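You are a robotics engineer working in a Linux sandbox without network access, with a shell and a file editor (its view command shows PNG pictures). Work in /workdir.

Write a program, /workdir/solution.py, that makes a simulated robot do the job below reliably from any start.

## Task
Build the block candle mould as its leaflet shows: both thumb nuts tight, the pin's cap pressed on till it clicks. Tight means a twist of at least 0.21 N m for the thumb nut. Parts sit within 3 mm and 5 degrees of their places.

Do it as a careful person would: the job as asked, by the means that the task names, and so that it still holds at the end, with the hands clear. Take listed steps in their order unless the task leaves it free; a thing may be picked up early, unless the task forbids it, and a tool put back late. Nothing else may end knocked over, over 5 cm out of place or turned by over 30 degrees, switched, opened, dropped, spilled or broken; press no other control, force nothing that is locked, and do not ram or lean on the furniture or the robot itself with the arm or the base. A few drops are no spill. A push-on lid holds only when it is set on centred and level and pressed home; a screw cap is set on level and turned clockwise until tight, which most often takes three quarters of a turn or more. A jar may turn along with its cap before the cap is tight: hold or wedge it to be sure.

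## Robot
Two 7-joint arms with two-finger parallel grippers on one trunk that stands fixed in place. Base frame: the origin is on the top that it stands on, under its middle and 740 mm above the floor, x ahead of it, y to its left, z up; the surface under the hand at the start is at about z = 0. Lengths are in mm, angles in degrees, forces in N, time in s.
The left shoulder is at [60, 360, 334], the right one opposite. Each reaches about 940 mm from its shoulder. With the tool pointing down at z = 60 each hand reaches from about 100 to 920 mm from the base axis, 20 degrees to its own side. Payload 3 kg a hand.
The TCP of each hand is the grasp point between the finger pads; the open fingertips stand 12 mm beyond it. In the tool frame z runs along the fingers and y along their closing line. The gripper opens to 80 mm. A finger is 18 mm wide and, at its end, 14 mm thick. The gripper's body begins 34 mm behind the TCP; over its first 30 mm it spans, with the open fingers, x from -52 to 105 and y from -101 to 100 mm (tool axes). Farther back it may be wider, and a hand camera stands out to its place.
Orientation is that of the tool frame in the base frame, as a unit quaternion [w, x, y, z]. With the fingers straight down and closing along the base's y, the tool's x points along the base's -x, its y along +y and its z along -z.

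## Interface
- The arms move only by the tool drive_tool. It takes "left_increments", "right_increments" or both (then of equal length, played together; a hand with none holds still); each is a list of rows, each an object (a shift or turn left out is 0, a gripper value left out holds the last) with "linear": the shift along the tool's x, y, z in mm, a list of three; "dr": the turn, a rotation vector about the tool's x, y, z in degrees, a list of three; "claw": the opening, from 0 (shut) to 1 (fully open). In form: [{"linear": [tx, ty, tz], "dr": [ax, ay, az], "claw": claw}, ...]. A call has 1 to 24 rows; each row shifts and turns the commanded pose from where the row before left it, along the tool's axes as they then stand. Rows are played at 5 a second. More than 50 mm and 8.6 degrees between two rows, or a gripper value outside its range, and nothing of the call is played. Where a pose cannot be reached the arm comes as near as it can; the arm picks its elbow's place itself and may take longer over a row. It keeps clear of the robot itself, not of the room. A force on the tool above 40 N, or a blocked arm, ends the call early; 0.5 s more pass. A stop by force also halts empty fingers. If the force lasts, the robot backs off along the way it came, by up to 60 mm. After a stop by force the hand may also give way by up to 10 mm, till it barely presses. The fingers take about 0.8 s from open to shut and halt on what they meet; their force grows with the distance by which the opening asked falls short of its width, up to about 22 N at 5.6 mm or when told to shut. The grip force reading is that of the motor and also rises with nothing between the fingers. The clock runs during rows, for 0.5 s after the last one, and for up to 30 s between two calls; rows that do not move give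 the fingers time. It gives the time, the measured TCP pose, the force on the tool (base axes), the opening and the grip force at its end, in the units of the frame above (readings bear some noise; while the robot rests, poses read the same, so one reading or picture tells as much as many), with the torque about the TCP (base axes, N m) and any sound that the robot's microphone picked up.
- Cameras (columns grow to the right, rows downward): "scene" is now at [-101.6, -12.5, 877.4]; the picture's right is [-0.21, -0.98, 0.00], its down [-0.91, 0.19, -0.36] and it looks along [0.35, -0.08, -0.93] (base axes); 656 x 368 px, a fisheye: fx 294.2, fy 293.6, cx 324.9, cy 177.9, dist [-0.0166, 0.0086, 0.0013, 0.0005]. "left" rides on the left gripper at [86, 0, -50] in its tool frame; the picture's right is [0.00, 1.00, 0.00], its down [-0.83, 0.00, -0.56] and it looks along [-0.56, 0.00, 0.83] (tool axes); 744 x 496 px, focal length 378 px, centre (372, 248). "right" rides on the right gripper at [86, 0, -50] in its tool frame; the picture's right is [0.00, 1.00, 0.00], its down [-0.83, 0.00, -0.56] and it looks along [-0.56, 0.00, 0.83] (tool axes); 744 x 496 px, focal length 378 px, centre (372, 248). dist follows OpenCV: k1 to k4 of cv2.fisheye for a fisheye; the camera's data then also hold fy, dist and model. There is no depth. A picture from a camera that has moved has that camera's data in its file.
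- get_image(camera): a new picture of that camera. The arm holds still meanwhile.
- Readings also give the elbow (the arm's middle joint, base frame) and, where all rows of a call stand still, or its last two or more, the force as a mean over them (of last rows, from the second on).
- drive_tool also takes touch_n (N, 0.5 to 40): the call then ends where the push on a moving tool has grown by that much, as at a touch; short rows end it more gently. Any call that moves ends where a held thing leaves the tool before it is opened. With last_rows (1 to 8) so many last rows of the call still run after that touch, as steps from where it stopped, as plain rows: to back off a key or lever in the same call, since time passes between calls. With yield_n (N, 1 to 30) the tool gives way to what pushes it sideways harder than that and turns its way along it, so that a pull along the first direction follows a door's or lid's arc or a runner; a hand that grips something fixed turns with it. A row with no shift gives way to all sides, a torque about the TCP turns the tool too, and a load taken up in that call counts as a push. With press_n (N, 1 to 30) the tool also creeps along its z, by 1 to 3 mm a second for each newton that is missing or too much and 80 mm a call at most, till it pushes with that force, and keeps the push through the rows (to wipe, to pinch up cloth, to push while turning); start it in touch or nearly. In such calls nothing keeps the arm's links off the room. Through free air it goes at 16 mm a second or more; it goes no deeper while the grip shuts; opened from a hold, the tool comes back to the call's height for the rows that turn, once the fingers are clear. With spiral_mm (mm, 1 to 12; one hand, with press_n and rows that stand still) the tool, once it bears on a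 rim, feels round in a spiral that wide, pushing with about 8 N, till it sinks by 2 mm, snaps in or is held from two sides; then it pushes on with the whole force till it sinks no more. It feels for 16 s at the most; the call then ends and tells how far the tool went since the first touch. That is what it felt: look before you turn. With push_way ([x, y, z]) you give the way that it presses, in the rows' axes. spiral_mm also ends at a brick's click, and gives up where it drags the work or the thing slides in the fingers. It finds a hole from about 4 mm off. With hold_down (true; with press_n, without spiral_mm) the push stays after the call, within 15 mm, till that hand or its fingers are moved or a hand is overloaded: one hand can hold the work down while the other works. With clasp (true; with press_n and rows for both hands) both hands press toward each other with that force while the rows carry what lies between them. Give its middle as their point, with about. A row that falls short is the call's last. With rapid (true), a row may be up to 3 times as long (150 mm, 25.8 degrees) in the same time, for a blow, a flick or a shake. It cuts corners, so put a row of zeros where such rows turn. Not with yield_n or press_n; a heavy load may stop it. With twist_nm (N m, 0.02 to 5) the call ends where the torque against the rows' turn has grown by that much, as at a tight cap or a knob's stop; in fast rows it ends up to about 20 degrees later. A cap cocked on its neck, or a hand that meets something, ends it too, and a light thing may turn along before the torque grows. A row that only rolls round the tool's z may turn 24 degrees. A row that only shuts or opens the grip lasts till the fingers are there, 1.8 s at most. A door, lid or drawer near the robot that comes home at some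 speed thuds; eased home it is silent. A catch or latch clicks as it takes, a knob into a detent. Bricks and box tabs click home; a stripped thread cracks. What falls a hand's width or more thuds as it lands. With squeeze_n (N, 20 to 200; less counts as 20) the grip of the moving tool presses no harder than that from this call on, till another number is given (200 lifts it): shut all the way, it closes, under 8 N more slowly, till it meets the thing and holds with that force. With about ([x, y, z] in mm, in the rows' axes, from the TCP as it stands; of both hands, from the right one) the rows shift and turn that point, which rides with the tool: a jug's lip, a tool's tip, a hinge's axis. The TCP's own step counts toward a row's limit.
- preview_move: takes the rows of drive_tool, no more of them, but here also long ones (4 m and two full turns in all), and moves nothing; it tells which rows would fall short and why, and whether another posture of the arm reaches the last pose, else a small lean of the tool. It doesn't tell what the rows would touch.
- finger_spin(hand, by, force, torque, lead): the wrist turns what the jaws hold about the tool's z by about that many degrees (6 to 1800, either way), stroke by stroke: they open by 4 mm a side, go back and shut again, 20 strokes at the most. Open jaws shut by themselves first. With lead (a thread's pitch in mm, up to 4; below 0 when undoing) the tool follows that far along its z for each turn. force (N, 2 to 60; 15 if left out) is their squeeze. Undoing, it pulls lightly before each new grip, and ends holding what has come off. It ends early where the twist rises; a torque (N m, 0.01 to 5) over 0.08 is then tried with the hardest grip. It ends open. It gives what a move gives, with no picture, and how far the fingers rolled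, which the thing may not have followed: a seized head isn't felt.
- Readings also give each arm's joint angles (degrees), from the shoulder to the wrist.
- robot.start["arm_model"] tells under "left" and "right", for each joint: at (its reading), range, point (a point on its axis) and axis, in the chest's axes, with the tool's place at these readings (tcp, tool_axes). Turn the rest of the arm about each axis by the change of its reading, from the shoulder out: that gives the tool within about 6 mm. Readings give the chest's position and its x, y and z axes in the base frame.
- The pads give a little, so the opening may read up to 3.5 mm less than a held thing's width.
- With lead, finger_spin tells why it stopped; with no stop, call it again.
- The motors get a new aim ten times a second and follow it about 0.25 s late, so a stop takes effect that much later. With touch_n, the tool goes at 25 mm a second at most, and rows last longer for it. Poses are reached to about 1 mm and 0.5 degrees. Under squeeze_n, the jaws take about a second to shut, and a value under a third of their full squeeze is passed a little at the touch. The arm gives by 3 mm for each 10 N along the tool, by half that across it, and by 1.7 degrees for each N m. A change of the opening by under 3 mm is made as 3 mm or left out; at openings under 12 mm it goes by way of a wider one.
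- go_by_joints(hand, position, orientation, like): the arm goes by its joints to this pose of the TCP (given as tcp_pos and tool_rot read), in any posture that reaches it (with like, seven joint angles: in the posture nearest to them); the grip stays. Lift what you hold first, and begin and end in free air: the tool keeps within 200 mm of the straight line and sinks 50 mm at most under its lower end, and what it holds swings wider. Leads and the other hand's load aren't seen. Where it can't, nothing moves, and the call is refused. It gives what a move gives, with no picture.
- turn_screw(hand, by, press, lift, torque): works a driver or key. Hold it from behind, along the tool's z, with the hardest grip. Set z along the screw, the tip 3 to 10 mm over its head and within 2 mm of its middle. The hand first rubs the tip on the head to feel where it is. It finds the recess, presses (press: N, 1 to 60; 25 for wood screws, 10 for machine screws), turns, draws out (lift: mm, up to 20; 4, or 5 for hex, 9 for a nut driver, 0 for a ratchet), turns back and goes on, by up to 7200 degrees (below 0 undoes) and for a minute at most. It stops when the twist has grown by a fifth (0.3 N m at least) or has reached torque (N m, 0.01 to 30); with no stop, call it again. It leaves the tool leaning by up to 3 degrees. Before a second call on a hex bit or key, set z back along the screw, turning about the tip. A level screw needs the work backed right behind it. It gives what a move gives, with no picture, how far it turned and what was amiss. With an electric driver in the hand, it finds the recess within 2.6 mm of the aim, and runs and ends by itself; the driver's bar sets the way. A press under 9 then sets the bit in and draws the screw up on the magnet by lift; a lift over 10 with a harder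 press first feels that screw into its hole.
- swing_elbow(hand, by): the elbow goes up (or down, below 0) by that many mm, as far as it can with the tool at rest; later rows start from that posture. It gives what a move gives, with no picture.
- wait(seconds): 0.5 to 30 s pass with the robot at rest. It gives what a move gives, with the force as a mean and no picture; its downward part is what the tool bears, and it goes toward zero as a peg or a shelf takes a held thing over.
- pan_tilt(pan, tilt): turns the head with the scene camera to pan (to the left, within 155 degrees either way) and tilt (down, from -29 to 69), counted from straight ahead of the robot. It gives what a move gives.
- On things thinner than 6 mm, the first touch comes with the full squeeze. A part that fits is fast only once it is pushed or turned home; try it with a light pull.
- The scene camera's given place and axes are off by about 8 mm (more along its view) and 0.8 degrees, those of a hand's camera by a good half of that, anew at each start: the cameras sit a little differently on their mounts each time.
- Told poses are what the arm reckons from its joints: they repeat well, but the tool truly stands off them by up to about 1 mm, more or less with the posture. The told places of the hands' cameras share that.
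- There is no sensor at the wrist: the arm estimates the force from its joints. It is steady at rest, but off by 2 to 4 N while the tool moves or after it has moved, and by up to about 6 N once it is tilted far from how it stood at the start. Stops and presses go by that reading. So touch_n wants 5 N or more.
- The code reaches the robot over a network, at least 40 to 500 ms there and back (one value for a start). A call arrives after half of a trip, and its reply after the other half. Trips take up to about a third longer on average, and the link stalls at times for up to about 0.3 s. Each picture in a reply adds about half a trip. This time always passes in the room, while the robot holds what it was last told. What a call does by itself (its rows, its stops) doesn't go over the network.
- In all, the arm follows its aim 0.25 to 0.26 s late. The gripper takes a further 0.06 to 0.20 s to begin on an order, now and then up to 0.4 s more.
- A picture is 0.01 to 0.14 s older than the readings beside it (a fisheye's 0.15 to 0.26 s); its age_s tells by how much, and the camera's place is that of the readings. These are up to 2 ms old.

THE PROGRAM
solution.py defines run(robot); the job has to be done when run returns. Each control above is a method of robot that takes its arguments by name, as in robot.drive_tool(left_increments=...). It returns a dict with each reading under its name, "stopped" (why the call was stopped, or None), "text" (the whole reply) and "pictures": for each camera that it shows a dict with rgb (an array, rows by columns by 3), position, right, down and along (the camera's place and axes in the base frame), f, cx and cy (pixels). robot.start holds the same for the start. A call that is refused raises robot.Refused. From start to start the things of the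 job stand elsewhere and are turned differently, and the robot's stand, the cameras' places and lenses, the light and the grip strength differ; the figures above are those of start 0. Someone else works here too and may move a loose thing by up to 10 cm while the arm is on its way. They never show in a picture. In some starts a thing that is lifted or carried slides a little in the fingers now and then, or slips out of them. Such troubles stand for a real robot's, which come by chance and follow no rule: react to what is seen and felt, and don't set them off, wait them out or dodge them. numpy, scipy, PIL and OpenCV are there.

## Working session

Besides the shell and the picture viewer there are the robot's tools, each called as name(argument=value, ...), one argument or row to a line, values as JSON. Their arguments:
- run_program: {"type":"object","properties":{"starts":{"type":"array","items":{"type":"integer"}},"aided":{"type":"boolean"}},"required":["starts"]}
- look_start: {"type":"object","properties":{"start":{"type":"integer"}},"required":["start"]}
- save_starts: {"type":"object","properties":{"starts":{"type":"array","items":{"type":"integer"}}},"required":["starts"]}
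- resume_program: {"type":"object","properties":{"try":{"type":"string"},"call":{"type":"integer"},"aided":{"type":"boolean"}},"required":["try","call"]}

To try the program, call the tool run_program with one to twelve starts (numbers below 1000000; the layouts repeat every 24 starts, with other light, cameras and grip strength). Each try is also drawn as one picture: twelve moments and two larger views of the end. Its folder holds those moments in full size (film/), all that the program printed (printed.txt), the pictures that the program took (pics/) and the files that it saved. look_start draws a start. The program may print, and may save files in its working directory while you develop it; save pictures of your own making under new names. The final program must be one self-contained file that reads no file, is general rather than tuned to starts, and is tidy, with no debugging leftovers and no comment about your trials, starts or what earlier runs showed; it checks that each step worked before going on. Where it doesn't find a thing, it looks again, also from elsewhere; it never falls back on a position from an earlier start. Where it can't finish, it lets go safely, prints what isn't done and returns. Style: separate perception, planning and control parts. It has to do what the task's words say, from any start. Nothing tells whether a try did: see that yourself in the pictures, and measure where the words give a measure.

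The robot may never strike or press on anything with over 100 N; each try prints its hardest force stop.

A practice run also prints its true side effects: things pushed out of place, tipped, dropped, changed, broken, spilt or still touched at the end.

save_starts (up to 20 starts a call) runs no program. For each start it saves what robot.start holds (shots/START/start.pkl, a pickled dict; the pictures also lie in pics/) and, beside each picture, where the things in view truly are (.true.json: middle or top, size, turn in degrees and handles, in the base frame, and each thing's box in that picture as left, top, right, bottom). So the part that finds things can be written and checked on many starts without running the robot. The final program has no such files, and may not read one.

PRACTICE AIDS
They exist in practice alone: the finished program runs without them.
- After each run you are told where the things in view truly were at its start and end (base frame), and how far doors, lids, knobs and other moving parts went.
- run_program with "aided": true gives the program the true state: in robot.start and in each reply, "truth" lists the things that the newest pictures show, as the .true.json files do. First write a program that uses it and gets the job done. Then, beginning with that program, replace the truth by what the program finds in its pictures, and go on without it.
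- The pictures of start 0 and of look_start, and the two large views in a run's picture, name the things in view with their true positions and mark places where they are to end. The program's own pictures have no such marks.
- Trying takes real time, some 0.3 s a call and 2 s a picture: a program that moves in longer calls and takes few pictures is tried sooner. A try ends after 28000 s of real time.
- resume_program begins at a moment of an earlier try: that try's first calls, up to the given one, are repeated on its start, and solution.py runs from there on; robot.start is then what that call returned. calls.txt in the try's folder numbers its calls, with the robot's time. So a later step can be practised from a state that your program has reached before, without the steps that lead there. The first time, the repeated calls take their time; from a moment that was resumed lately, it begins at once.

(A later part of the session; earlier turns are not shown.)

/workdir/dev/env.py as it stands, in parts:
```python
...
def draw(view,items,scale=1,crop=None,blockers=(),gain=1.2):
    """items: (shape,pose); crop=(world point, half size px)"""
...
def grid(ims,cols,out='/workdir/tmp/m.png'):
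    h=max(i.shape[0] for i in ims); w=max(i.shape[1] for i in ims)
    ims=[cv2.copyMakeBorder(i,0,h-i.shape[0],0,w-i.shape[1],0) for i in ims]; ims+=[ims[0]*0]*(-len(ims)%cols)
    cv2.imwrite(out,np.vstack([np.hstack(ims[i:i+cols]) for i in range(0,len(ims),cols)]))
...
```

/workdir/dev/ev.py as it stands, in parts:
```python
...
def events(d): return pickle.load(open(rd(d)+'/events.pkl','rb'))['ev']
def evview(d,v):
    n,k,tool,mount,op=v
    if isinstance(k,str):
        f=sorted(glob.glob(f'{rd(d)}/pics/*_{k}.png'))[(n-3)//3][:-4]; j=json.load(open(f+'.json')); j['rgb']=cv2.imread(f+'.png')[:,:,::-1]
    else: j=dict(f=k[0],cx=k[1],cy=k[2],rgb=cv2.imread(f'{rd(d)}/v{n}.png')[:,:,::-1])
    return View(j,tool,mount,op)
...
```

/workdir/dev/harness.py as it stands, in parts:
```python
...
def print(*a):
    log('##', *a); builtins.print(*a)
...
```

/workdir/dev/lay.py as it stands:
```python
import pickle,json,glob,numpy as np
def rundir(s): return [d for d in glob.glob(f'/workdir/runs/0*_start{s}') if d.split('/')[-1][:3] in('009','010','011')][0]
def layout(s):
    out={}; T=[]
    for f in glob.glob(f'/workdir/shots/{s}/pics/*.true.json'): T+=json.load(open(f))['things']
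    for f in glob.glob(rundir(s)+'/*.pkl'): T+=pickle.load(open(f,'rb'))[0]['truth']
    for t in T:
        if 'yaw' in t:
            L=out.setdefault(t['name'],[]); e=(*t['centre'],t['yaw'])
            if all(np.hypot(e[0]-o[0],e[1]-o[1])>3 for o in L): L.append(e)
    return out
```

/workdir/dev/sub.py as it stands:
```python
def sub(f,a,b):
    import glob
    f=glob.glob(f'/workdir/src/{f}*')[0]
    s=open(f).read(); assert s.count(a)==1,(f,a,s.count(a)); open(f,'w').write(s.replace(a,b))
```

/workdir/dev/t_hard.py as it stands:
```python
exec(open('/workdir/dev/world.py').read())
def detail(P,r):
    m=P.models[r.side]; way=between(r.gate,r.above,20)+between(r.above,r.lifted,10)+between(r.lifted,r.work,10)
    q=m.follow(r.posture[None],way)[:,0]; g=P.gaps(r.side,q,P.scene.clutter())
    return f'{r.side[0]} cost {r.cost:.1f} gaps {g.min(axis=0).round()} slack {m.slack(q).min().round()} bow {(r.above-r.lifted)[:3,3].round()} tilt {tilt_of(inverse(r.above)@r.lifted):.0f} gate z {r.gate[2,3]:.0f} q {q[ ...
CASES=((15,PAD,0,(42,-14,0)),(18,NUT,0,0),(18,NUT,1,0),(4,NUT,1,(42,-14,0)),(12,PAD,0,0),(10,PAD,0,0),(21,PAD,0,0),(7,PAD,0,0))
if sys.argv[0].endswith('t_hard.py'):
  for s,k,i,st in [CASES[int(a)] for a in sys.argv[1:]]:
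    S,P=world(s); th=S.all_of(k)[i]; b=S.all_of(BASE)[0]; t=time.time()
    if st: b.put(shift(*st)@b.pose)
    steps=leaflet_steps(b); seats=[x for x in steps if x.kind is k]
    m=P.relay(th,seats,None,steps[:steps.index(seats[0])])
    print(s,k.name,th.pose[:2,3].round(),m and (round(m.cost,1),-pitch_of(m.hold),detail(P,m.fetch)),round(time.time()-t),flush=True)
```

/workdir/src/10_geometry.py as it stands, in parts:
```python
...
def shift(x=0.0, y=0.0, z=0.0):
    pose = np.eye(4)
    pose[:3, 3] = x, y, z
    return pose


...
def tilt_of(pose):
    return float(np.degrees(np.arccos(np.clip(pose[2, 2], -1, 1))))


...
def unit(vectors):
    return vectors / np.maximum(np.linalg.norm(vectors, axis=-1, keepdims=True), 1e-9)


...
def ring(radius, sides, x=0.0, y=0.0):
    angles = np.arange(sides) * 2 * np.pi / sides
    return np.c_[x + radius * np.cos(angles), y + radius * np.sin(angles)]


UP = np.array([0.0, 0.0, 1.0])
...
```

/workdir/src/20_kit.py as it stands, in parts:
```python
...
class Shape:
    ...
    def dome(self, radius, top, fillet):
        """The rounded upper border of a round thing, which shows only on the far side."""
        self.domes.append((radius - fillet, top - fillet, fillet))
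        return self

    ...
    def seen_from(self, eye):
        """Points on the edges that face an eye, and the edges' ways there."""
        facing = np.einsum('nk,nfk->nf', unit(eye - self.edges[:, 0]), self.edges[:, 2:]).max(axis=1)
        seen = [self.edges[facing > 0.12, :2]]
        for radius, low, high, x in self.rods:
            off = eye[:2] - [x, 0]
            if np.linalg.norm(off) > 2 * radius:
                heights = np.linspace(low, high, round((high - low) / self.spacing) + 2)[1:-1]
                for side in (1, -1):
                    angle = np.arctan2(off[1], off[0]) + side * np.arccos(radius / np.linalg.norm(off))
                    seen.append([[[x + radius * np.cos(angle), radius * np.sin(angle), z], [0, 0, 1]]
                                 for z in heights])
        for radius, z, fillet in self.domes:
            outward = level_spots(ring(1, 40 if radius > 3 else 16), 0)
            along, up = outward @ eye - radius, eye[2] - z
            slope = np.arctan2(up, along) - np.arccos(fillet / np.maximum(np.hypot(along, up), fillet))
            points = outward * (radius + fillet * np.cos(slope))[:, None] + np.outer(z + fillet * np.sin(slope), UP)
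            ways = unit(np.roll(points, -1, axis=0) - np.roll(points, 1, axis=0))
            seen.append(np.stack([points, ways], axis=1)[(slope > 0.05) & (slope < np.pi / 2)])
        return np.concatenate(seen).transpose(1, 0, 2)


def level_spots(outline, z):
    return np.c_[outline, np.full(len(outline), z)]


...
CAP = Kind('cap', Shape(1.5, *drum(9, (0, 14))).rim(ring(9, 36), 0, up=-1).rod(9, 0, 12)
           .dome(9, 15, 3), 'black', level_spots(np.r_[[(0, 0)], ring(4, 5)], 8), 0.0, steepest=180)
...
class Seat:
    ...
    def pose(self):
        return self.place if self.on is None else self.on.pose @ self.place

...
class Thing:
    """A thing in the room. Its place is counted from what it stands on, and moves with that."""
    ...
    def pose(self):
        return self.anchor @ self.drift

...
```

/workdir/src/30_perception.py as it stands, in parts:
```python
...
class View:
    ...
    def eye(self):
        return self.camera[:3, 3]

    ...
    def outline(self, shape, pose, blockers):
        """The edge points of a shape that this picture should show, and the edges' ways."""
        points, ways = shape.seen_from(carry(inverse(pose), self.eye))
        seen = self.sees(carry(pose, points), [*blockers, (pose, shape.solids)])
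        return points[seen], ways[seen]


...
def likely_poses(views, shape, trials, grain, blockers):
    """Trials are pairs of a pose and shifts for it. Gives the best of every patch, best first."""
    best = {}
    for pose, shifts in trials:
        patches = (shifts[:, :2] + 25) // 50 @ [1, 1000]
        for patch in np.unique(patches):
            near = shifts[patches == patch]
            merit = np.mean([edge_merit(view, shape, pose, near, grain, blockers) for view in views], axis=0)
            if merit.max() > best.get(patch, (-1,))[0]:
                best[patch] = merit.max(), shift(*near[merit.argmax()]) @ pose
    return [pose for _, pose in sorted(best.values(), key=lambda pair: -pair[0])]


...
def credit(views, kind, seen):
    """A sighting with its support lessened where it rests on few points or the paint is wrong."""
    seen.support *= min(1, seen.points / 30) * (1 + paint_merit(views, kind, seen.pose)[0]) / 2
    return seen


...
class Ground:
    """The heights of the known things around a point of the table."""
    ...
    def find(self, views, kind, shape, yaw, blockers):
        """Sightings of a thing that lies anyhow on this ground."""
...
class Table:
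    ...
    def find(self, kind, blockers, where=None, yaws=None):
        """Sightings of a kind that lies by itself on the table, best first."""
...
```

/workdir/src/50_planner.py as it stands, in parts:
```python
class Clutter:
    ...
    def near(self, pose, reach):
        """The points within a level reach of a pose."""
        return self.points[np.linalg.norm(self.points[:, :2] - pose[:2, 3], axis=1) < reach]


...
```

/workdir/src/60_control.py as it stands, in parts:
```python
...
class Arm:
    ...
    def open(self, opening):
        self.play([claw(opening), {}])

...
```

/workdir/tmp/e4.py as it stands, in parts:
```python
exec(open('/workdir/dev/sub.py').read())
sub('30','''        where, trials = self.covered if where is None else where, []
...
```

```bash
cd /workdir && cat dev/ev.py dev/world.py dev/t_flip.py dev/sum.sh dev/lg.sh
```

```text
exec(open('/workdir/dev/env.py').read())
KINDS = {k.name: k for k in (BASE, RACK, REST, LEAFLET, PAD, PIN, POST, FLUTED_WALL, SMOOTH_WALL, FRAME, BAR, NUT, CAP)}
def rd(x): return x if '/' in x else sorted(glob.glob(f'/workdir/runs/{x}*'))[0]
def events(d): return pickle.load(open(rd(d)+'/events.pkl','rb'))['ev']
def evview(d,v):
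    n,k,tool,mount,op=v
    if isinstance(k,str):
        f=sorted(glob.glob(f'{rd(d)}/pics/*_{k}.png'))[(n-3)//3][:-4]; j=json.load(open(f+'.json')); j['rgb']=cv2.imread(f+'.png')[:,:,::-1]
    else: j=dict(f=k[0],cx=k[1],cy=k[2],rgb=cv2.imread(f'{rd(d)}/v{n}.png')[:,:,::-1])
    return View(j,tool,mount,op)
if __name__=='__main__' and sys.argv[0].endswith('ev.py'):
    import os; os.system('rm -f /workdir/tmp/m.png')
    # ev.py run scale half  ids(a+b)...
    d=sys.argv[1]; E=events(d); sc=float(sys.argv[2]); h=int(sys.argv[3]); ims=[]
    for a in sys.argv[4:]:
        es=[E[int(i)] for i in a.split('+')]; v=evview(d,es[0]['views'][-1]); e=es[-1]
        c=e['pose'][:3,3] if e['pivot'] is None else e['pivot'][:3,3]
        ims.append(draw(v,[(KINDS[x['name']].shape,x['pose']) for x in es],sc,(c,h) if h else None,e['blockers'] if len(es)==1 else ()))
    grid(ims,min(len(ims),max(1,int(1600//ims[0].shape[1]))))
exec(open('/workdir/dev/env.py').read())
LL=pickle.load(open('/workdir/dev/layouts.pkl','rb'))
def world(s):
    L=LL[s]; S=Scene(); st=pickle.load(open(f'/workdir/shots/{s}/start.pkl','rb'))
    M={h:ArmModel(st['arm_model'][h],np.array(st['chest position'])) for h in('left','right')}
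    for n,k in {'mould base':BASE,'top frame':FRAME,'centring bar':BAR,'mould pad':PAD,'thumb nut':NUT,'pin cap':CAP}.items():
        for e in L[n]: S.things.append(Thing(k,upright(*e[:2],0,e[3])@k.rest))
    for e in L['mould leaflet']+L.get('puzzle leaflet',[(L['mould leaflet'][0][0],L['mould leaflet'][0][1]+560,0,-90)]): S.things.append(Thing(LEAFLET,upright(*e[:2],0,e[3])@shift(y=-96)@LEAFLET.rest))
    P=np.array(L['corner post']); rack=Thing(RACK,upright(*P[:,:2].mean(0),0,P[0,3])@shift(26.5,-78.5)); S.things.append(rack)
    for i,sl in enumerate(rack_slots(rack)):
        if i<5 or i in(5,7,10,12): S.things.append(Thing(sl.kind,sl.place,rack))
    S.table=Table([mkview(pickle.load(open(rundir(s)+f'/{o}.pkl','rb'))[0]) for o in('o1','o2')])
    return S,Planner(S,M)
def pitch_of(hold): return round(np.degrees(np.arcsin(np.clip(-hold.pose[2,0],-1,1))))
KINDS = {k.name: k for k in (BASE, RACK, REST, LEAFLET, PAD, PIN, POST, FLUTED_WALL, SMOOTH_WALL, FRAME, BAR, NUT, CAP)}
def fromcp(d,tag):
    st=pickle.load(open(glob.glob(f'/workdir/runs/{d}*')[0]+f'/cp_{tag}.pkl','rb')); S=Scene(); s0=st['start']
    S.things=[Thing(KINDS[n],p) for n,p,_ in st['things']]
    for t,(_,_,on) in zip(S.things,st['things']): t.on=None if on is None else S.things[on]
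    S.table=Table.__new__(Table); S.table._room=st['room'].astype(float)
    return S,Planner(S,{h:ArmModel(s0['arm_model'][h],np.array(s0['chest position'])) for h in('left','right')})
exec(open('/workdir/dev/t_hard.py').read())
def settle(kind,pose,goal):
    ax=unit(np.cross(UP,pose[:3,2])); R=turn(*(ax*(goal-tilt_of(pose))))
    p=shift(*pose[:3,3])@R@shift(*-pose[:3,3])@pose
    return shift(z=-carry(p,kind.shape.skin)[:,2].min())@p
s=int(sys.argv[1]); kind=KINDS[sys.argv[2]]; S,P=world(s); base=S.all_of(BASE)[0]; steps=leaflet_steps(base)
seat=[x for x in steps if x.kind is kind][-1]
for x in steps[:steps.index(seat)]:
    t=[t for t in S.all_of(x.kind) if t.on is not base][-1]; t.place,t.on=x.place,base
th=[t for t in S.all_of(kind) if t.on is None][0]
at=th.pose if len(sys.argv)<4 else upright(float(sys.argv[3]),float(sys.argv[4]))
th.put(at@shift(z=kind.height)@turn(x=180))
for k in range(4):
    t=time.time(); m=P.move([th],[seat])
    if not m: print('NONE',time.time()-t); break
    pose=m.seat.pose@m.twin
    print(kind.name,'from',th.pose[:3,3].round(),'tilt',round(tilt_of(th.pose)),'->',pose[:3,3].round(1),'tilt',round(tilt_of(pose)),'cost',round(m.cost,1),m.bring.side,
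          'pitch',[round(np.degrees(np.arcsin(r.work[2,0]))) for r in (m.fetch,m.bring)],'tcp z',m.fetch.work[2,3].round(1),m.bring.work[2,3].round(1),'hold',m.hold.pose[:3,3].round(1),round(time.time()-t),flush=True)
    if m.seat is seat: break
    th.put(settle(kind,pose,m.seat.tilt) if m.seat.tilt else upright(*pose[:2,3],0,20))
#!/bin/bash
# sum.sh run_prefix : one line per move, only with anything unusual
for d in /workdir/runs/$1*; do echo "== $(basename $d)"; python3 - $d/log.txt <<'P'
import sys,re
out=[];cur=None
for l in open(sys.argv[1]):
    l=re.sub(r' +',' ',l.rstrip()).replace('[ ','[').replace(' ]',']')
    if l.startswith('MOVE '):
        m=re.match(r'MOVE (.*) (left|right) at .* lean (\d+) drop (\d+) cost ([\d.]+) to .* (\w+)$',l)
        out.append(f"{m[1][:4]}:{m[2][0]}{m[3] if m[3]!='0' else ''}{'d'+m[4] if m[4]!='0' else ''}({float(m[5]):.0f}){'' if m[6]=='base' else '>'+m[6]}")
    elif l.startswith(' probe'):
        if float(l.split()[-1])>1.3: out.append('p'+l.split()[-1])
    elif l.startswith(' down'):
        if abs(float(l.split()[-1]))>1.5: out.append('dn'+l.split()[-1])
    elif l.startswith((' sits',' SLID',' SPIRAL',' MOVED')):
        v=[float(x) for x in re.search(r'\[(.*)\]',l)[1].split()]
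        if max(map(abs,v))>1.5 or 'SPIRAL' in l: out.append(l.split('[')[0].strip()+str([round(x,1) for x in v]).replace(',',''))
    elif l.startswith('## Trouble') and 'fall short' in l: out.append('REF')
    elif l.startswith(('##','cpu')): out.append('{'+l[:110].replace('## ','')+'}')
    elif l.startswith((' SEEK','calibrated','INJECT')): out.append('<'+l.strip()[:120].replace('calibrated ','')+'>') if not l.startswith('cal') or float(l.split()[3])>0.4 else 0
    elif l.startswith('ACCESS'): out.append('A:'+l[7]+''.join(l.split()[2:3]))
print(' '.join(out))
P
done
#!/bin/bash
# lg.sh run from_pattern count : compact log
f=$(ls -d /workdir/runs/$1* | head -1)/log.txt
n=$(grep -n -m1 -E "$2" $f | cut -d: -f1)
sed -n "$n,\$p" $f | grep -v -E "${4:-image|previ|go_by}" | head -$3 | sed -E 's/ +/ /g; s/ z \[[^]]*\]//; s/ M \[[^]]*\]//; s/ [0-9]+s drive//; s/; the commanded pose is now the measured one//; s/\[ ?(-?[0-9]+ ){6}-?[0-9]+\]//' | cut -c1-150
```

```bash
cd /workdir && sed -n 119,148p runs/039_start13/log.txt | sed -E 's/ +/ /g' | cut -c1-230; sed -n 192,208p runs/039_start13/log.txt | sed -E 's/ +/ /g' | cut -c1-200; cat dev/env.py
```

```text
TIP 180 162
MOVE pad right at [0. 6.81 7.65] lean 136 drop 0 cost 3.7 to [ 500. -340. 0.] None
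79 180s drive r 2 p [313.8 -74. 296.1] z [-0.09 -0.1 ] F [-0.3 -0.3 0.4] M [0.29 0.09 0.18] w 62.1 
80 182s go_by r 0 p [380.3 -0.6 329.9] z [ 0.01 -0.72] F [-0.2 -0.7 -0.6] M [-0.01 -0.05 0.01] w 62.1 [ 56 13 3 103 -24 104 -28] 
81 183s drive r 1 p [380.4 -0.8 329.8] z [ 0.01 -0.72] F [-0.2 -0.7 -0.3] M [-0.01 -0.06 0.01] w 62.1 
82 preview_move every row is in reach
83 image right
 track 22 pad [83] d [-0.37 -0.06 0.06 0.02 0.27 0.07] z 22.4 sup 1.0 56
84 188s drive r 21 p [381.9 -0.7 93.5] z [ 0.01 -0.72] F [-0.9 -0.7 0.7] M [ 0.1 -0.17 0.02] w 62.1 [ 56 33 2 111 -25 79 -18] 
85 image right
 track 23 pad [83, 85] d [-0.16 -0.75 -0.01 -0.1 -0.04 0.01] z 21.7 sup 0.92 112
86 190s drive r 5 p [380.1 -0.9 53.5] z [ 0.01 -0.72] F [-1.5 -1.6 0.5] M [ 0.32 -0.23 0.17] w 62.1 
87 image right
 track 24 pad [83, 85, 87] d [-0.01 -1.46 -0.11 0.1 -0.07 0. ] z 21.0 sup 0.92 213
88 192s drive r 8 {'touch_n': 9} p [380.6 -0.6 27.8] z [ 0.01 -0.72] F [-0.7 -0.6 0.6] M [ 0.13 -0.1 0.13] w 62.1 [ 56 41 2 108 -26 73 -16] 
89 194s drive r 2 p [380.6 -0.6 27.7] z [ 0.01 -0.72] F [-0.7 -0.8 0.5] M [ 0.16 -0.1 0.14] w 44.5 
 gripped 44.5
90 196s drive r 6 p [380.3 -0.4 54.3] z [ 0.01 -0.72] F [-1.3 -1.4 0.3] M [ 0.18 -0.07 0.07] w 44.5 
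91 198s drive r 5 p [380.9 -0.7 93.7] z [ 0.01 -0.72] F [-1.4 -1.6 0.5] M [ 0.06 -0.07 0.13] w 44.5 
92 201s drive r 13 p [380.4 -1.8 330.5] z [ 0.01 -0.72] F [-1.3 -1.6 -0.6] M [ 0.11 -0.01 0.03] w 44.5 [ 54 12 5 104 -24 104 -28] 
93 image right
 track 25 pad [93] d [-0.12 0.04 0.11 -0.1 0.02 0.03] z 323.8 sup 0.71 77
 track 26 pad [93] d [ 0.01 -2.83 -2.7 4.76 -0.06 -0.01] z 321.0 sup 1.0 17
 SLID [-4.01 -0. 0.83 -0.05 -4.76 0.03]
MOVE pad right at [ 0. 10.44 9.41] lean 141 drop 0 cost 3.1 to [ 500. -340. 0.] None
94 205s go_by r 0 p [ 507.2 -339.3 328.7] z [-0.27 0.28] F [0.4 0.4 0.2] M [-0.07 0.1 0.15] w 0.0 [ 1 -7 -5 126 15 79 -143] stopped (right hand): the held thing left the tool; the commanded pose is now the measured one heard: thud
## Trouble: the right arm was stopped: stopped (right hand): the held thing left the tool; the commanded pose is now the measured one.
## The pad is no longer in the fingers.
95 209s go_by r 0 p [ 390.3 -429.5 509.9] z [-0.56 -0. ] F [ 0.2 -0.6 0.7] M [ 0.27 0.05 -0.13] w 0.0 [ -6 -16 -2 108 -6 122 -9] heard: thud
96 210s drive r 1 p [ 390.4 -429.4 509.8] z [-0.56 -0. ] F [ 0.2 -0.5 0.7] M [ 0.28 0.05 -0.13] w 0.0 
125 306s go_by r 0 p [ 484.9 -252.5 302.3] z [ 0.01 -0.21] F [-0.1 -0.5 -0.1] M [-0.01 0.02 0.12] w 0.0 [ 12 -15 6 139 -12 59 -69] 
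126 307s drive r 1 p [ 484.9 -252.5 302.5] z [ 0.01 -0.21] F [-0.1 -0.5 0. ] M [-0.01 0.02 0.12] w 0.0 
127 image right
128 311s go_by r 0 p [ 426.5 -118.2 302.1] z [-0.15 0.15] F [-0.1 0. -0.6] M [0.12 0.04 0.19] w 0.0 [ 28 -15 1 139 14 60 68] 
129 312s drive r 1 p [ 426.4 -118.2 302.1] z [-0.15 0.15] F [-0.1 0. -0.7] M [0.12 0.04 0.19] w 0.0 
130 image right
131 314s go_by r 0 p [ 389.5 -214.5 296.5] z [-0.13 -0.06] F [0.1 1.1 0.8] M [-0.04 0.08 0.17] w 0.0 [ 26 -26 -2 149 -1 65 1] 
132 315s drive r 1 p [ 389.6 -214.4 296.4] z [-0.13 -0.05] F [0.1 1.1 0.8] M [-0.05 0.07 0.17] w 0.0 
133 image right
134 319s go_by r 0 p [ 460.8 -169.6 311.8] z [ 0.48 -0.14] F [ 0.2 -1. 0.1] M [0.1 0.12 0.27] w 0.0 [ 29 -24 0 153 -38 35 -106] 
135 319s drive r 1 p [ 460.8 -169.7 311.8] z [ 0.48 -0.14] F [ 0.2 -1. 0.3] M [0.1 0.13 0.27] w 0.0 
136 image right
 track 39 pad [127, 130, 133, 136] d [-1.36 -1.15 -0.01 -0. -0. -2.65] z -0.0 sup 0.01 596
 track 40 pad [127, 130, 133, 136] d [ 0.43 -4.11 -0.05 -3.02 0.28 8.51] z 27.9 sup 0.96 97
 track 41 pad [127, 130, 133, 136] d [ 0.35 3.62 1. -5.49 0.02 8.82] z 36.3 sup 0.5 316
 SEEK pad [ 512.4 -149.1 27.9 4.4 -94.5 -0.5] 0.73 None [0.01, 0.29, 0.73]
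## The pad is 190 mm from its last place, tilted by 95 degrees.
import glob,pickle,time,json,sys
for f in sorted(glob.glob('/workdir/src/*.py')): exec(compile(open(f).read(),f,'exec'))
exec(open('/workdir/dev/lay.py').read())
np.set_printoptions(linewidth=200,suppress=True,precision=2)
def cam_of(p):
    T=np.eye(4); T[:3,:3]=Rotation.from_matrix(np.c_[p['right'],p['down'],p['along']]).as_matrix(); T[:3,3]=p['position']; return T
NOM=shift(86,0,-50); NOM[:3,:3]=np.array([[0,1,0],[-.829,0,-.559],[-.559,0,.829]]).T
def mkview(r,corr=np.zeros(6),opening=80):
    p=list(r['pictures'].values())[0]; return View(p,cam_of(p)@inverse(NOM),NOM@nudge(corr),opening)
def draw(view,items,scale=1,crop=None,blockers=(),gain=1.2):
    """items: (shape,pose); crop=(world point, half size px)"""
    if crop is None: M=np.array([[scale,0,(scale-1)/2],[0,scale,(scale-1)/2]],float); size=(int(744*scale),int(496*scale))
    else:
        c=view.pixels(np.array(crop[0],float)); h=crop[1]; M=np.array([[scale,0,-(c[0]-h)*scale],[0,scale,-(c[1]-h)*scale]]); size=(int(2*h*scale),)*2
    im=cv2.warpAffine(np.clip(view.rgb[:,:,::-1]*gain,0,255).astype(np.uint8),M,size,flags=cv2.INTER_CUBIC)
    for (sh,pose),col in zip(items,itertools.cycle([(0,0,255),(0,255,0),(255,0,0),(0,255,255),(255,0,255)])):
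        P,_=view.outline(sh,pose,blockers)
        for p in view.pixels(carry(pose,P))@M[:,:2].T+M[:,2]: cv2.circle(im,(int(p[0]*16),int(p[1]*16)),12,col,-1,cv2.LINE_AA,4)
    return np.ascontiguousarray(im[::-1,::-1])
def grid(ims,cols,out='/workdir/tmp/m.png'):
    h=max(i.shape[0] for i in ims); w=max(i.shape[1] for i in ims)
    ims=[cv2.copyMakeBorder(i,0,h-i.shape[0],0,w-i.shape[1],0) for i in ims]; ims+=[ims[0]*0]*(-len(ims)%cols)
    cv2.imwrite(out,np.vstack([np.hstack(ims[i:i+cols]) for i in range(0,len(ims),cols)]))
def log(*a): pass
```

```bash
cd /workdir && python3 - <<'P'
import cv2,numpy as np
ims=[cv2.imread(f'runs/039_start13/v{n}.png') for n in (85,87,93,130,133,136)]
ims=[cv2.resize(i,None,fx=0.7,fy=0.7) for i in ims]
cv2.imwrite('tmp/m.png',np.vstack([np.hstack(ims[:3]),np.hstack(ims[3:])]))
P
```

```text
(no output)
```

View /workdir/tmp/m.png

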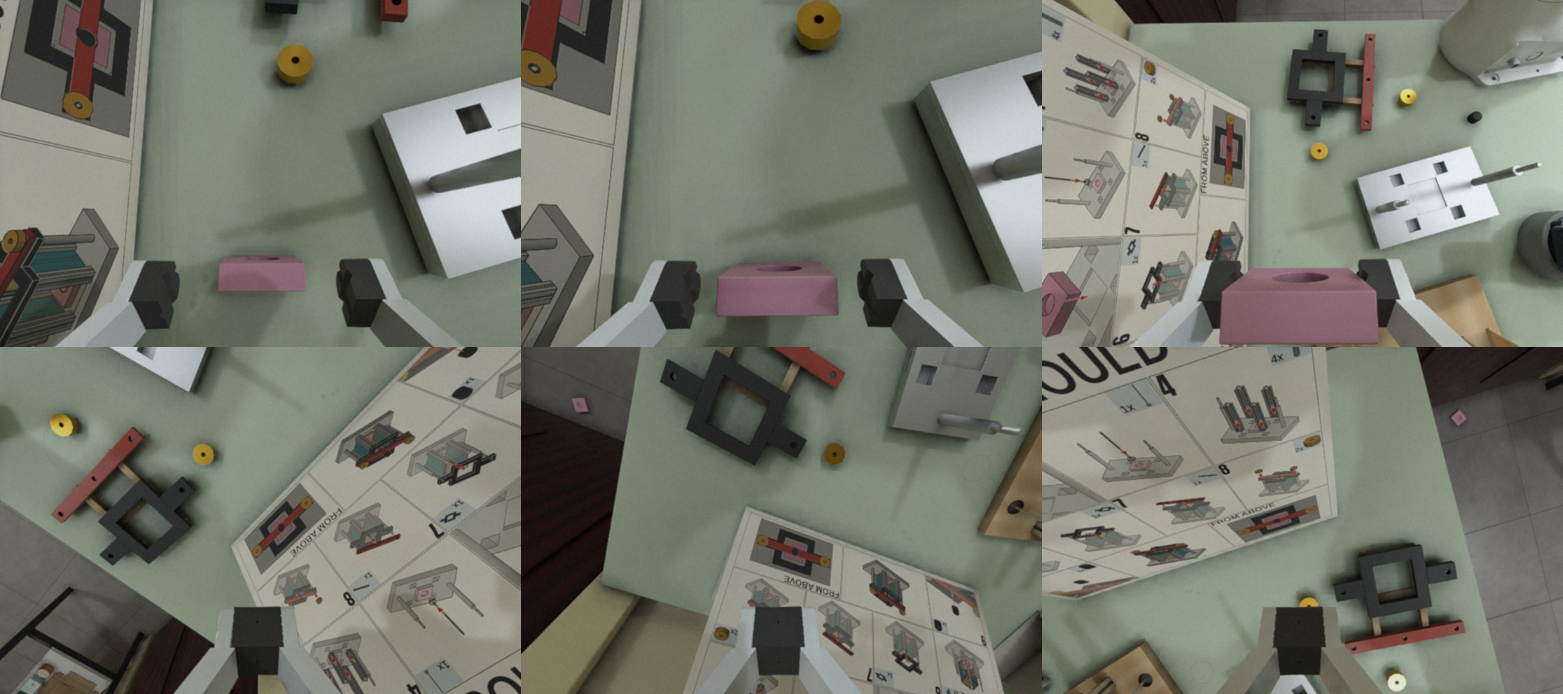

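```bash
cd /workdir && grep -n "TIP\|MOVE\|gripped\|SEEK\|##\|SLID\|track" runs/039_start6/log.txt | sed -E 's/ +/ /g' | cut -c1-160 | sed -n 10,60p
```

```text
56:TIP 90 76
57:MOVE cap right at [ -2.17 -10.89 16.62] lean 24 drop 0 cost 10.6 to [ 500. -420. 0.] None
63: track 9 cap [38] d [ 0. -0. 0. 0. 0. -0.] z 0.0 sup 0.0 0
64: track 10 cap [38] d [ 0. -0. 0. 0. 0. -0.] z 0.0 sup 0.0 0
67: track 11 cap [38, 40] d [-0.14 -0.18 -0.05 0. -0. 0. ] z -0.0 sup 0.89 19
70: track 12 cap [38, 40, 42] d [ 0.78 -0.99 0.25 -0. 0. -0. ] z 0.3 sup 0.84 73
71: track 13 cap [38, 40, 42] d [ 0.78 -1.02 0.26 -0.01 0. -0. ] z 0.3 sup 0.84 73
74: gripped 16.6
79: track 14 cap [48] d [ 0.1 0.02 -0.1 -0.03 -0.07 -0.01] z 313.8 sup 1.0 33
111: track 15 cap [68, 71, 74, 77] d [ 1.58 0.86 0.8 -0. -0. 0. ] z 0.8 sup 0.52 162
112: track 16 cap [68, 71, 74, 77] d [-1.23 1.23 0.08 22.12 -1.7 -0. ] z 7.0 sup 0.7 188
113: track 17 cap [68, 71, 74, 77] d [-0.7 -2.37 -2.85 15.98 9.69 1.79] z 16.3 sup 0.69 208
114: track 18 cap [68, 71, 74, 77] d [ 0.32 -1.34 -3.62 -5.82 5.34 -0. ] z 13.5 sup 0.56 167
115: track 19 cap [68, 71, 74, 77] d [ -2.68 -4. -3.59 -19.71 1.15 0.14] z 23.0 sup 0.62 178
116: track 20 cap [68, 71, 74, 77] d [ 1.36 -0.23 -0.76 1.22 0.81 -0. ] z 25.4 sup 0.52 160
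117: track 21 cap [68, 71, 74, 77] d [ 1.08 -2.57 -0.57 -1.76 -4.96 0.59] z 23.1 sup 0.55 155
118: track 22 cap [68, 71, 74, 77] d [ 0.69 -0.06 -2.11 8.3 -3.07 -0. ] z 30.5 sup 0.45 188
119: track 23 cap [68, 71, 74, 77] d [ 0.51 -1.07 -0.31 8.35 0.11 0. ] z 24.4 sup 0.41 156
120: track 24 cap [68, 71, 74, 77] d [ -2.14 0.86 1.67 -20.11 0.24 -0. ] z 31.5 sup 0.42 208
121: track 25 cap [68, 71, 74, 77] d [-1.05 -2.14 1.41 -5.31 3.56 0. ] z 28.5 sup 0.31 184
122: track 26 cap [68, 71, 74, 77] d [-0.42 -6.38 -1.3 -0.26 4.12 -0.49] z 14.2 sup 0.58 124
123: track 27 cap [68, 71, 74, 77] d [ 2.56 -6.29 -1.31 -10.73 0.05 -1.24] z 2.3 sup 0.46 190
124: SEEK cap [ 492.2 -418.2 7. 53.4 50.8 77.9] 0.7 None [0.52, 0.52, 0.69, 0.7]
125:## The cap is 8 mm from its last place, tilted by 67 degrees.
127:TIP 90 89
128:MOVE cap right at [-0. 9.79 11.83] lean 91 drop 0 cost 0.7 to [440. 0. 0.] None
137: track 28 cap [85] d [-0. -0. 0. 0. -0. -0.] z 7.0 sup 0.0 0
138: track 29 cap [85] d [-0. -0. 0. 0. -0. -0.] z 7.0 sup 0.0 0
141: track 30 cap [85, 87] d [-0.8 0.13 0.27 -0.08 0.22 -0. ] z 7.2 sup 0.35 52
142: track 31 cap [85, 87] d [ 1.78 2. -2.69 -0.23 -1.31 0.01] z 7.8 sup 0.44 52
143:## Trouble: the cap is not seen where it should be.
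153: track 32 base [93, 96] d [-0.46 -0.35 0.05 0. -0.02 -0.09] z 0.1 sup 0.9 1029
154: track 33 rack [93, 96] d [-0.22 0.26 0.24 -0. 0.01 -0. ] z 0.2 sup 0.96 409
155: track 34 frame [93, 96] d [ 0.17 -0.12 -0.62 -0. -0. -0.01] z 11.4 sup 0.9 635
156: track 35 bar [93, 96] d [ 0.17 -0.18 -0.05 0. -0. -0.01] z 12.0 sup 0.98 337
157: track 36 pad [93, 96] d [ 0.32 0.07 0.03 0. -0. 0.01] z 0.0 sup 0.91 348
158: track 37 nut [93, 96] d [ 0.1 0.19 -0.22 0. -0. 0. ] z -0.2 sup 0.93 143
159: track 38 nut [93, 96] d [ 0.25 0.22 0.06 -0. 0. 0. ] z 0.1 sup 0.92 140
172: track 39 cap [99, 102, 105, 108] d [-0.1 -0.48 -0.06 0.43 -0.11 -0. ] z 6.5 sup 0.74 188
173: SEEK cap [ 492.4 -418.3 6.5 53.7 51. 77.7] 0.74 None [0.74]
174:## The cap is 0 mm from its last place, tilted by 68 degrees.
176:TIP 90 90
177:MOVE cap right at [ 0. 9.82 11.75] lean 92 drop 0 cost 0.6 to [440. 0. 0.] None
185: track 40 cap [115] d [ 0. -0. 0. 0. -0. -0.] z 6.5 sup 0.0 0
186: track 41 cap [115] d [ 0. -0. 0. 0. -0. -0.] z 6.5 sup 0.0 0
189: track 42 cap [115, 117] d [-1. 0.3 0.61 -0.08 0.07 -0. ] z 7.0 sup 0.33 52
190: track 43 cap [115, 117] d [ 1.68 -2. -0.89 -0.82 -1.9 0.02] z 4.4 sup 0.46 52
191:## Trouble: the cap is not seen where it should be.
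201: track 44 base [123, 126] d [-0.37 -0.19 0.06 -0. -0.01 -0.1 ] z 0.1 sup 0.86 1030
202: track 45 rack [123, 126] d [-0.19 0.14 -0.02 -0. 0.01 -0.01] z -0.0 sup 0.96 404
203: track 46 frame [123, 126] d [ 0.12 0.16 -0.54 -0. -0.01 -0.02] z 11.5 sup 0.87 635
```

```bash
cd /workdir && cat > dev/t_capfit.py <<'P'
exec(open('/workdir/dev/ev.py').read())
d='039_start6'; E=events(d); e=E[16]
views=[evview(d,v) for v in e['views']]
ims=[]
for k in (16,17):
    for v in views: ims.append(draw(v,[(CAP.shape,E[k]['pose'])],9,(e['pose'][:3,3],20),gain=1.8))
grid(ims,4)
P
python3 dev/t_capfit.py
```

```text
(no output)
```

View /workdir/tmp/m.png

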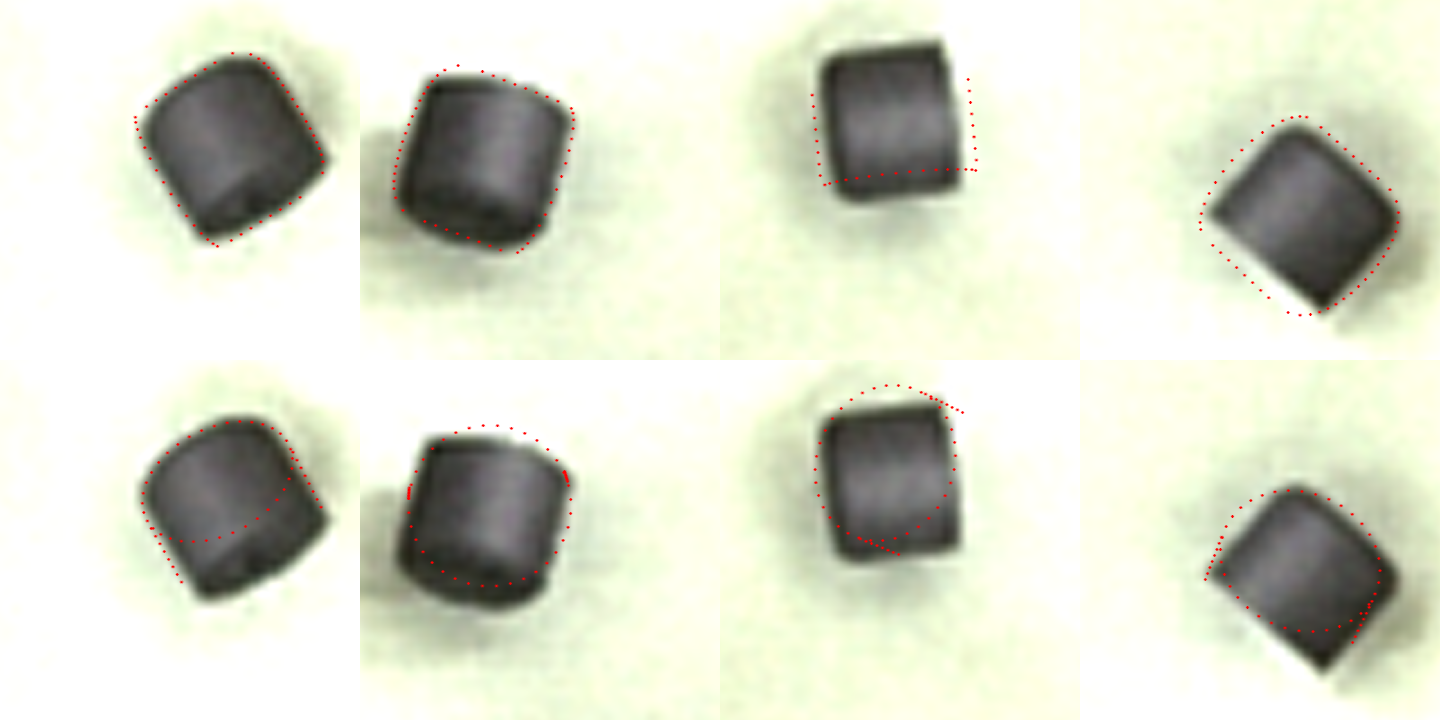

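```bash
cd /workdir && cat dev/sub.py && python3 - <<'P'
exec(open('dev/sub.py').read())
sub('20','''        for radius, z, fillet in self.domes:
            outward = level_spots(ring(1, 40 if radius > 3 else 16), 0)
            along, up = outward @ eye - radius, eye[2] - z
            slope = np.arctan2(up, along) - np.arccos(fillet / np.maximum(np.hypot(along, up), fillet))
            points = outward * (radius + fillet * np.cos(slope))[:, None] + np.outer(z + fillet * np.sin(slope), UP)
            ways = unit(np.roll(points, -1, axis=0) - np.roll(points, 1, axis=0))
            seen.append(np.stack([points, ways], axis=1)[(slope > 0.05) & (slope < np.pi / 2)])
        return''','''        for radius, z, fillet in self.domes:
            sight = eye - z * UP
            axes = np.linalg.svd(sight[None])[2][1:]
            normals = ring(1, 180) @ axes
            normals += np.outer(radius * np.linalg.norm(normals[:, :2], axis=1) + fillet, sight) / (sight @ sight)
            loop = (radius * unit(normals * [1, 1, 0]) + fillet * unit(normals) + z * UP)[np.r_[:180, 0]]
            run = np.r_[0, np.linalg.norm(np.diff(loop @ axes.T, axis=0), axis=1).cumsum()]
            marks = np.linspace(0, run[-1], 40 if radius > 3 else 16, endpoint=False)
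            points = np.transpose([np.interp(marks, run, values) for values in loop.T])
            ways = unit(np.roll(points, -1, axis=0) - np.roll(points, 1, axis=0))
            seen.append(np.stack([points, ways], axis=1)[points[:, 2] > z + 0.05 * fillet])
        return''')
sub('20','''"""The rounded upper border of a round thing, which shows only on the far side."""''','''"""The rounded upper border of a round thing, which shows only as its outline."""''')
sub('30','''Gives the best of every patch, best first."""''','''Gives the best of every patch and tilt, best first."""''')
sub('30','''            if merit.max() > best.get(patch, (-1,))[0]:
                best[patch] = merit.max(), shift(*near[merit.argmax()]) @ pose''','''            key = patch, round(tilt_of(pose) / 30)
            if merit.max() > best.get(key, (-1,))[0]:
                best[key] = merit.max(), shift(*near[merit.argmax()]) @ pose''')
P
cat >> dev/t_capfit.py <<'P'
t=time.time()
found=Ground(np.r_[500,-420,0.],[]).find(views,CAP,CAP.shape,0,())
found=sorted((credit(views,CAP,s) for s in found),key=lambda s:-s.support)
print(time.time()-t)
for s in found[:6]: print(Thing(CAP,s.pose).middle,round(tilt_of(s.pose)),s.pose[:3,2],round(s.support,2),s.points)
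grid([draw(v,[(CAP.shape,s.pose)],9,(e['pose'][:3,3],20),gain=1.8) for s in found[:2] for v in views],4)
P
OMP_NUM_THREADS=1 python3 dev/t_capfit.py
```

```text
def sub(f,a,b):
    import glob
    f=glob.glob(f'/workdir/src/{f}*')[0]
    s=open(f).read(); assert s.count(a)==1,(f,a,s.count(a)); open(f,'w').write(s.replace(a,b))
14.62220025062561
[ 498.86 -418.33    8.82] 90 [-0.01  1.   -0.  ] 0.98 225
[ 498.98 -418.37    8.5 ] 91 [-0.01  1.   -0.01] 0.98 225
[ 498.85 -418.36    9.19] 9 [-0.15 -0.05  0.99] 0.72 180
[ 498.96 -418.19    8.1 ] 11 [-0.19  0.01  0.98] 0.68 187
[ 499.1  -418.23    7.63] 168 [ 0.21  0.01 -0.98] 0.65 275
[ 499.16 -418.23    7.36] 168 [ 0.21  0.   -0.98] 0.65 276
```

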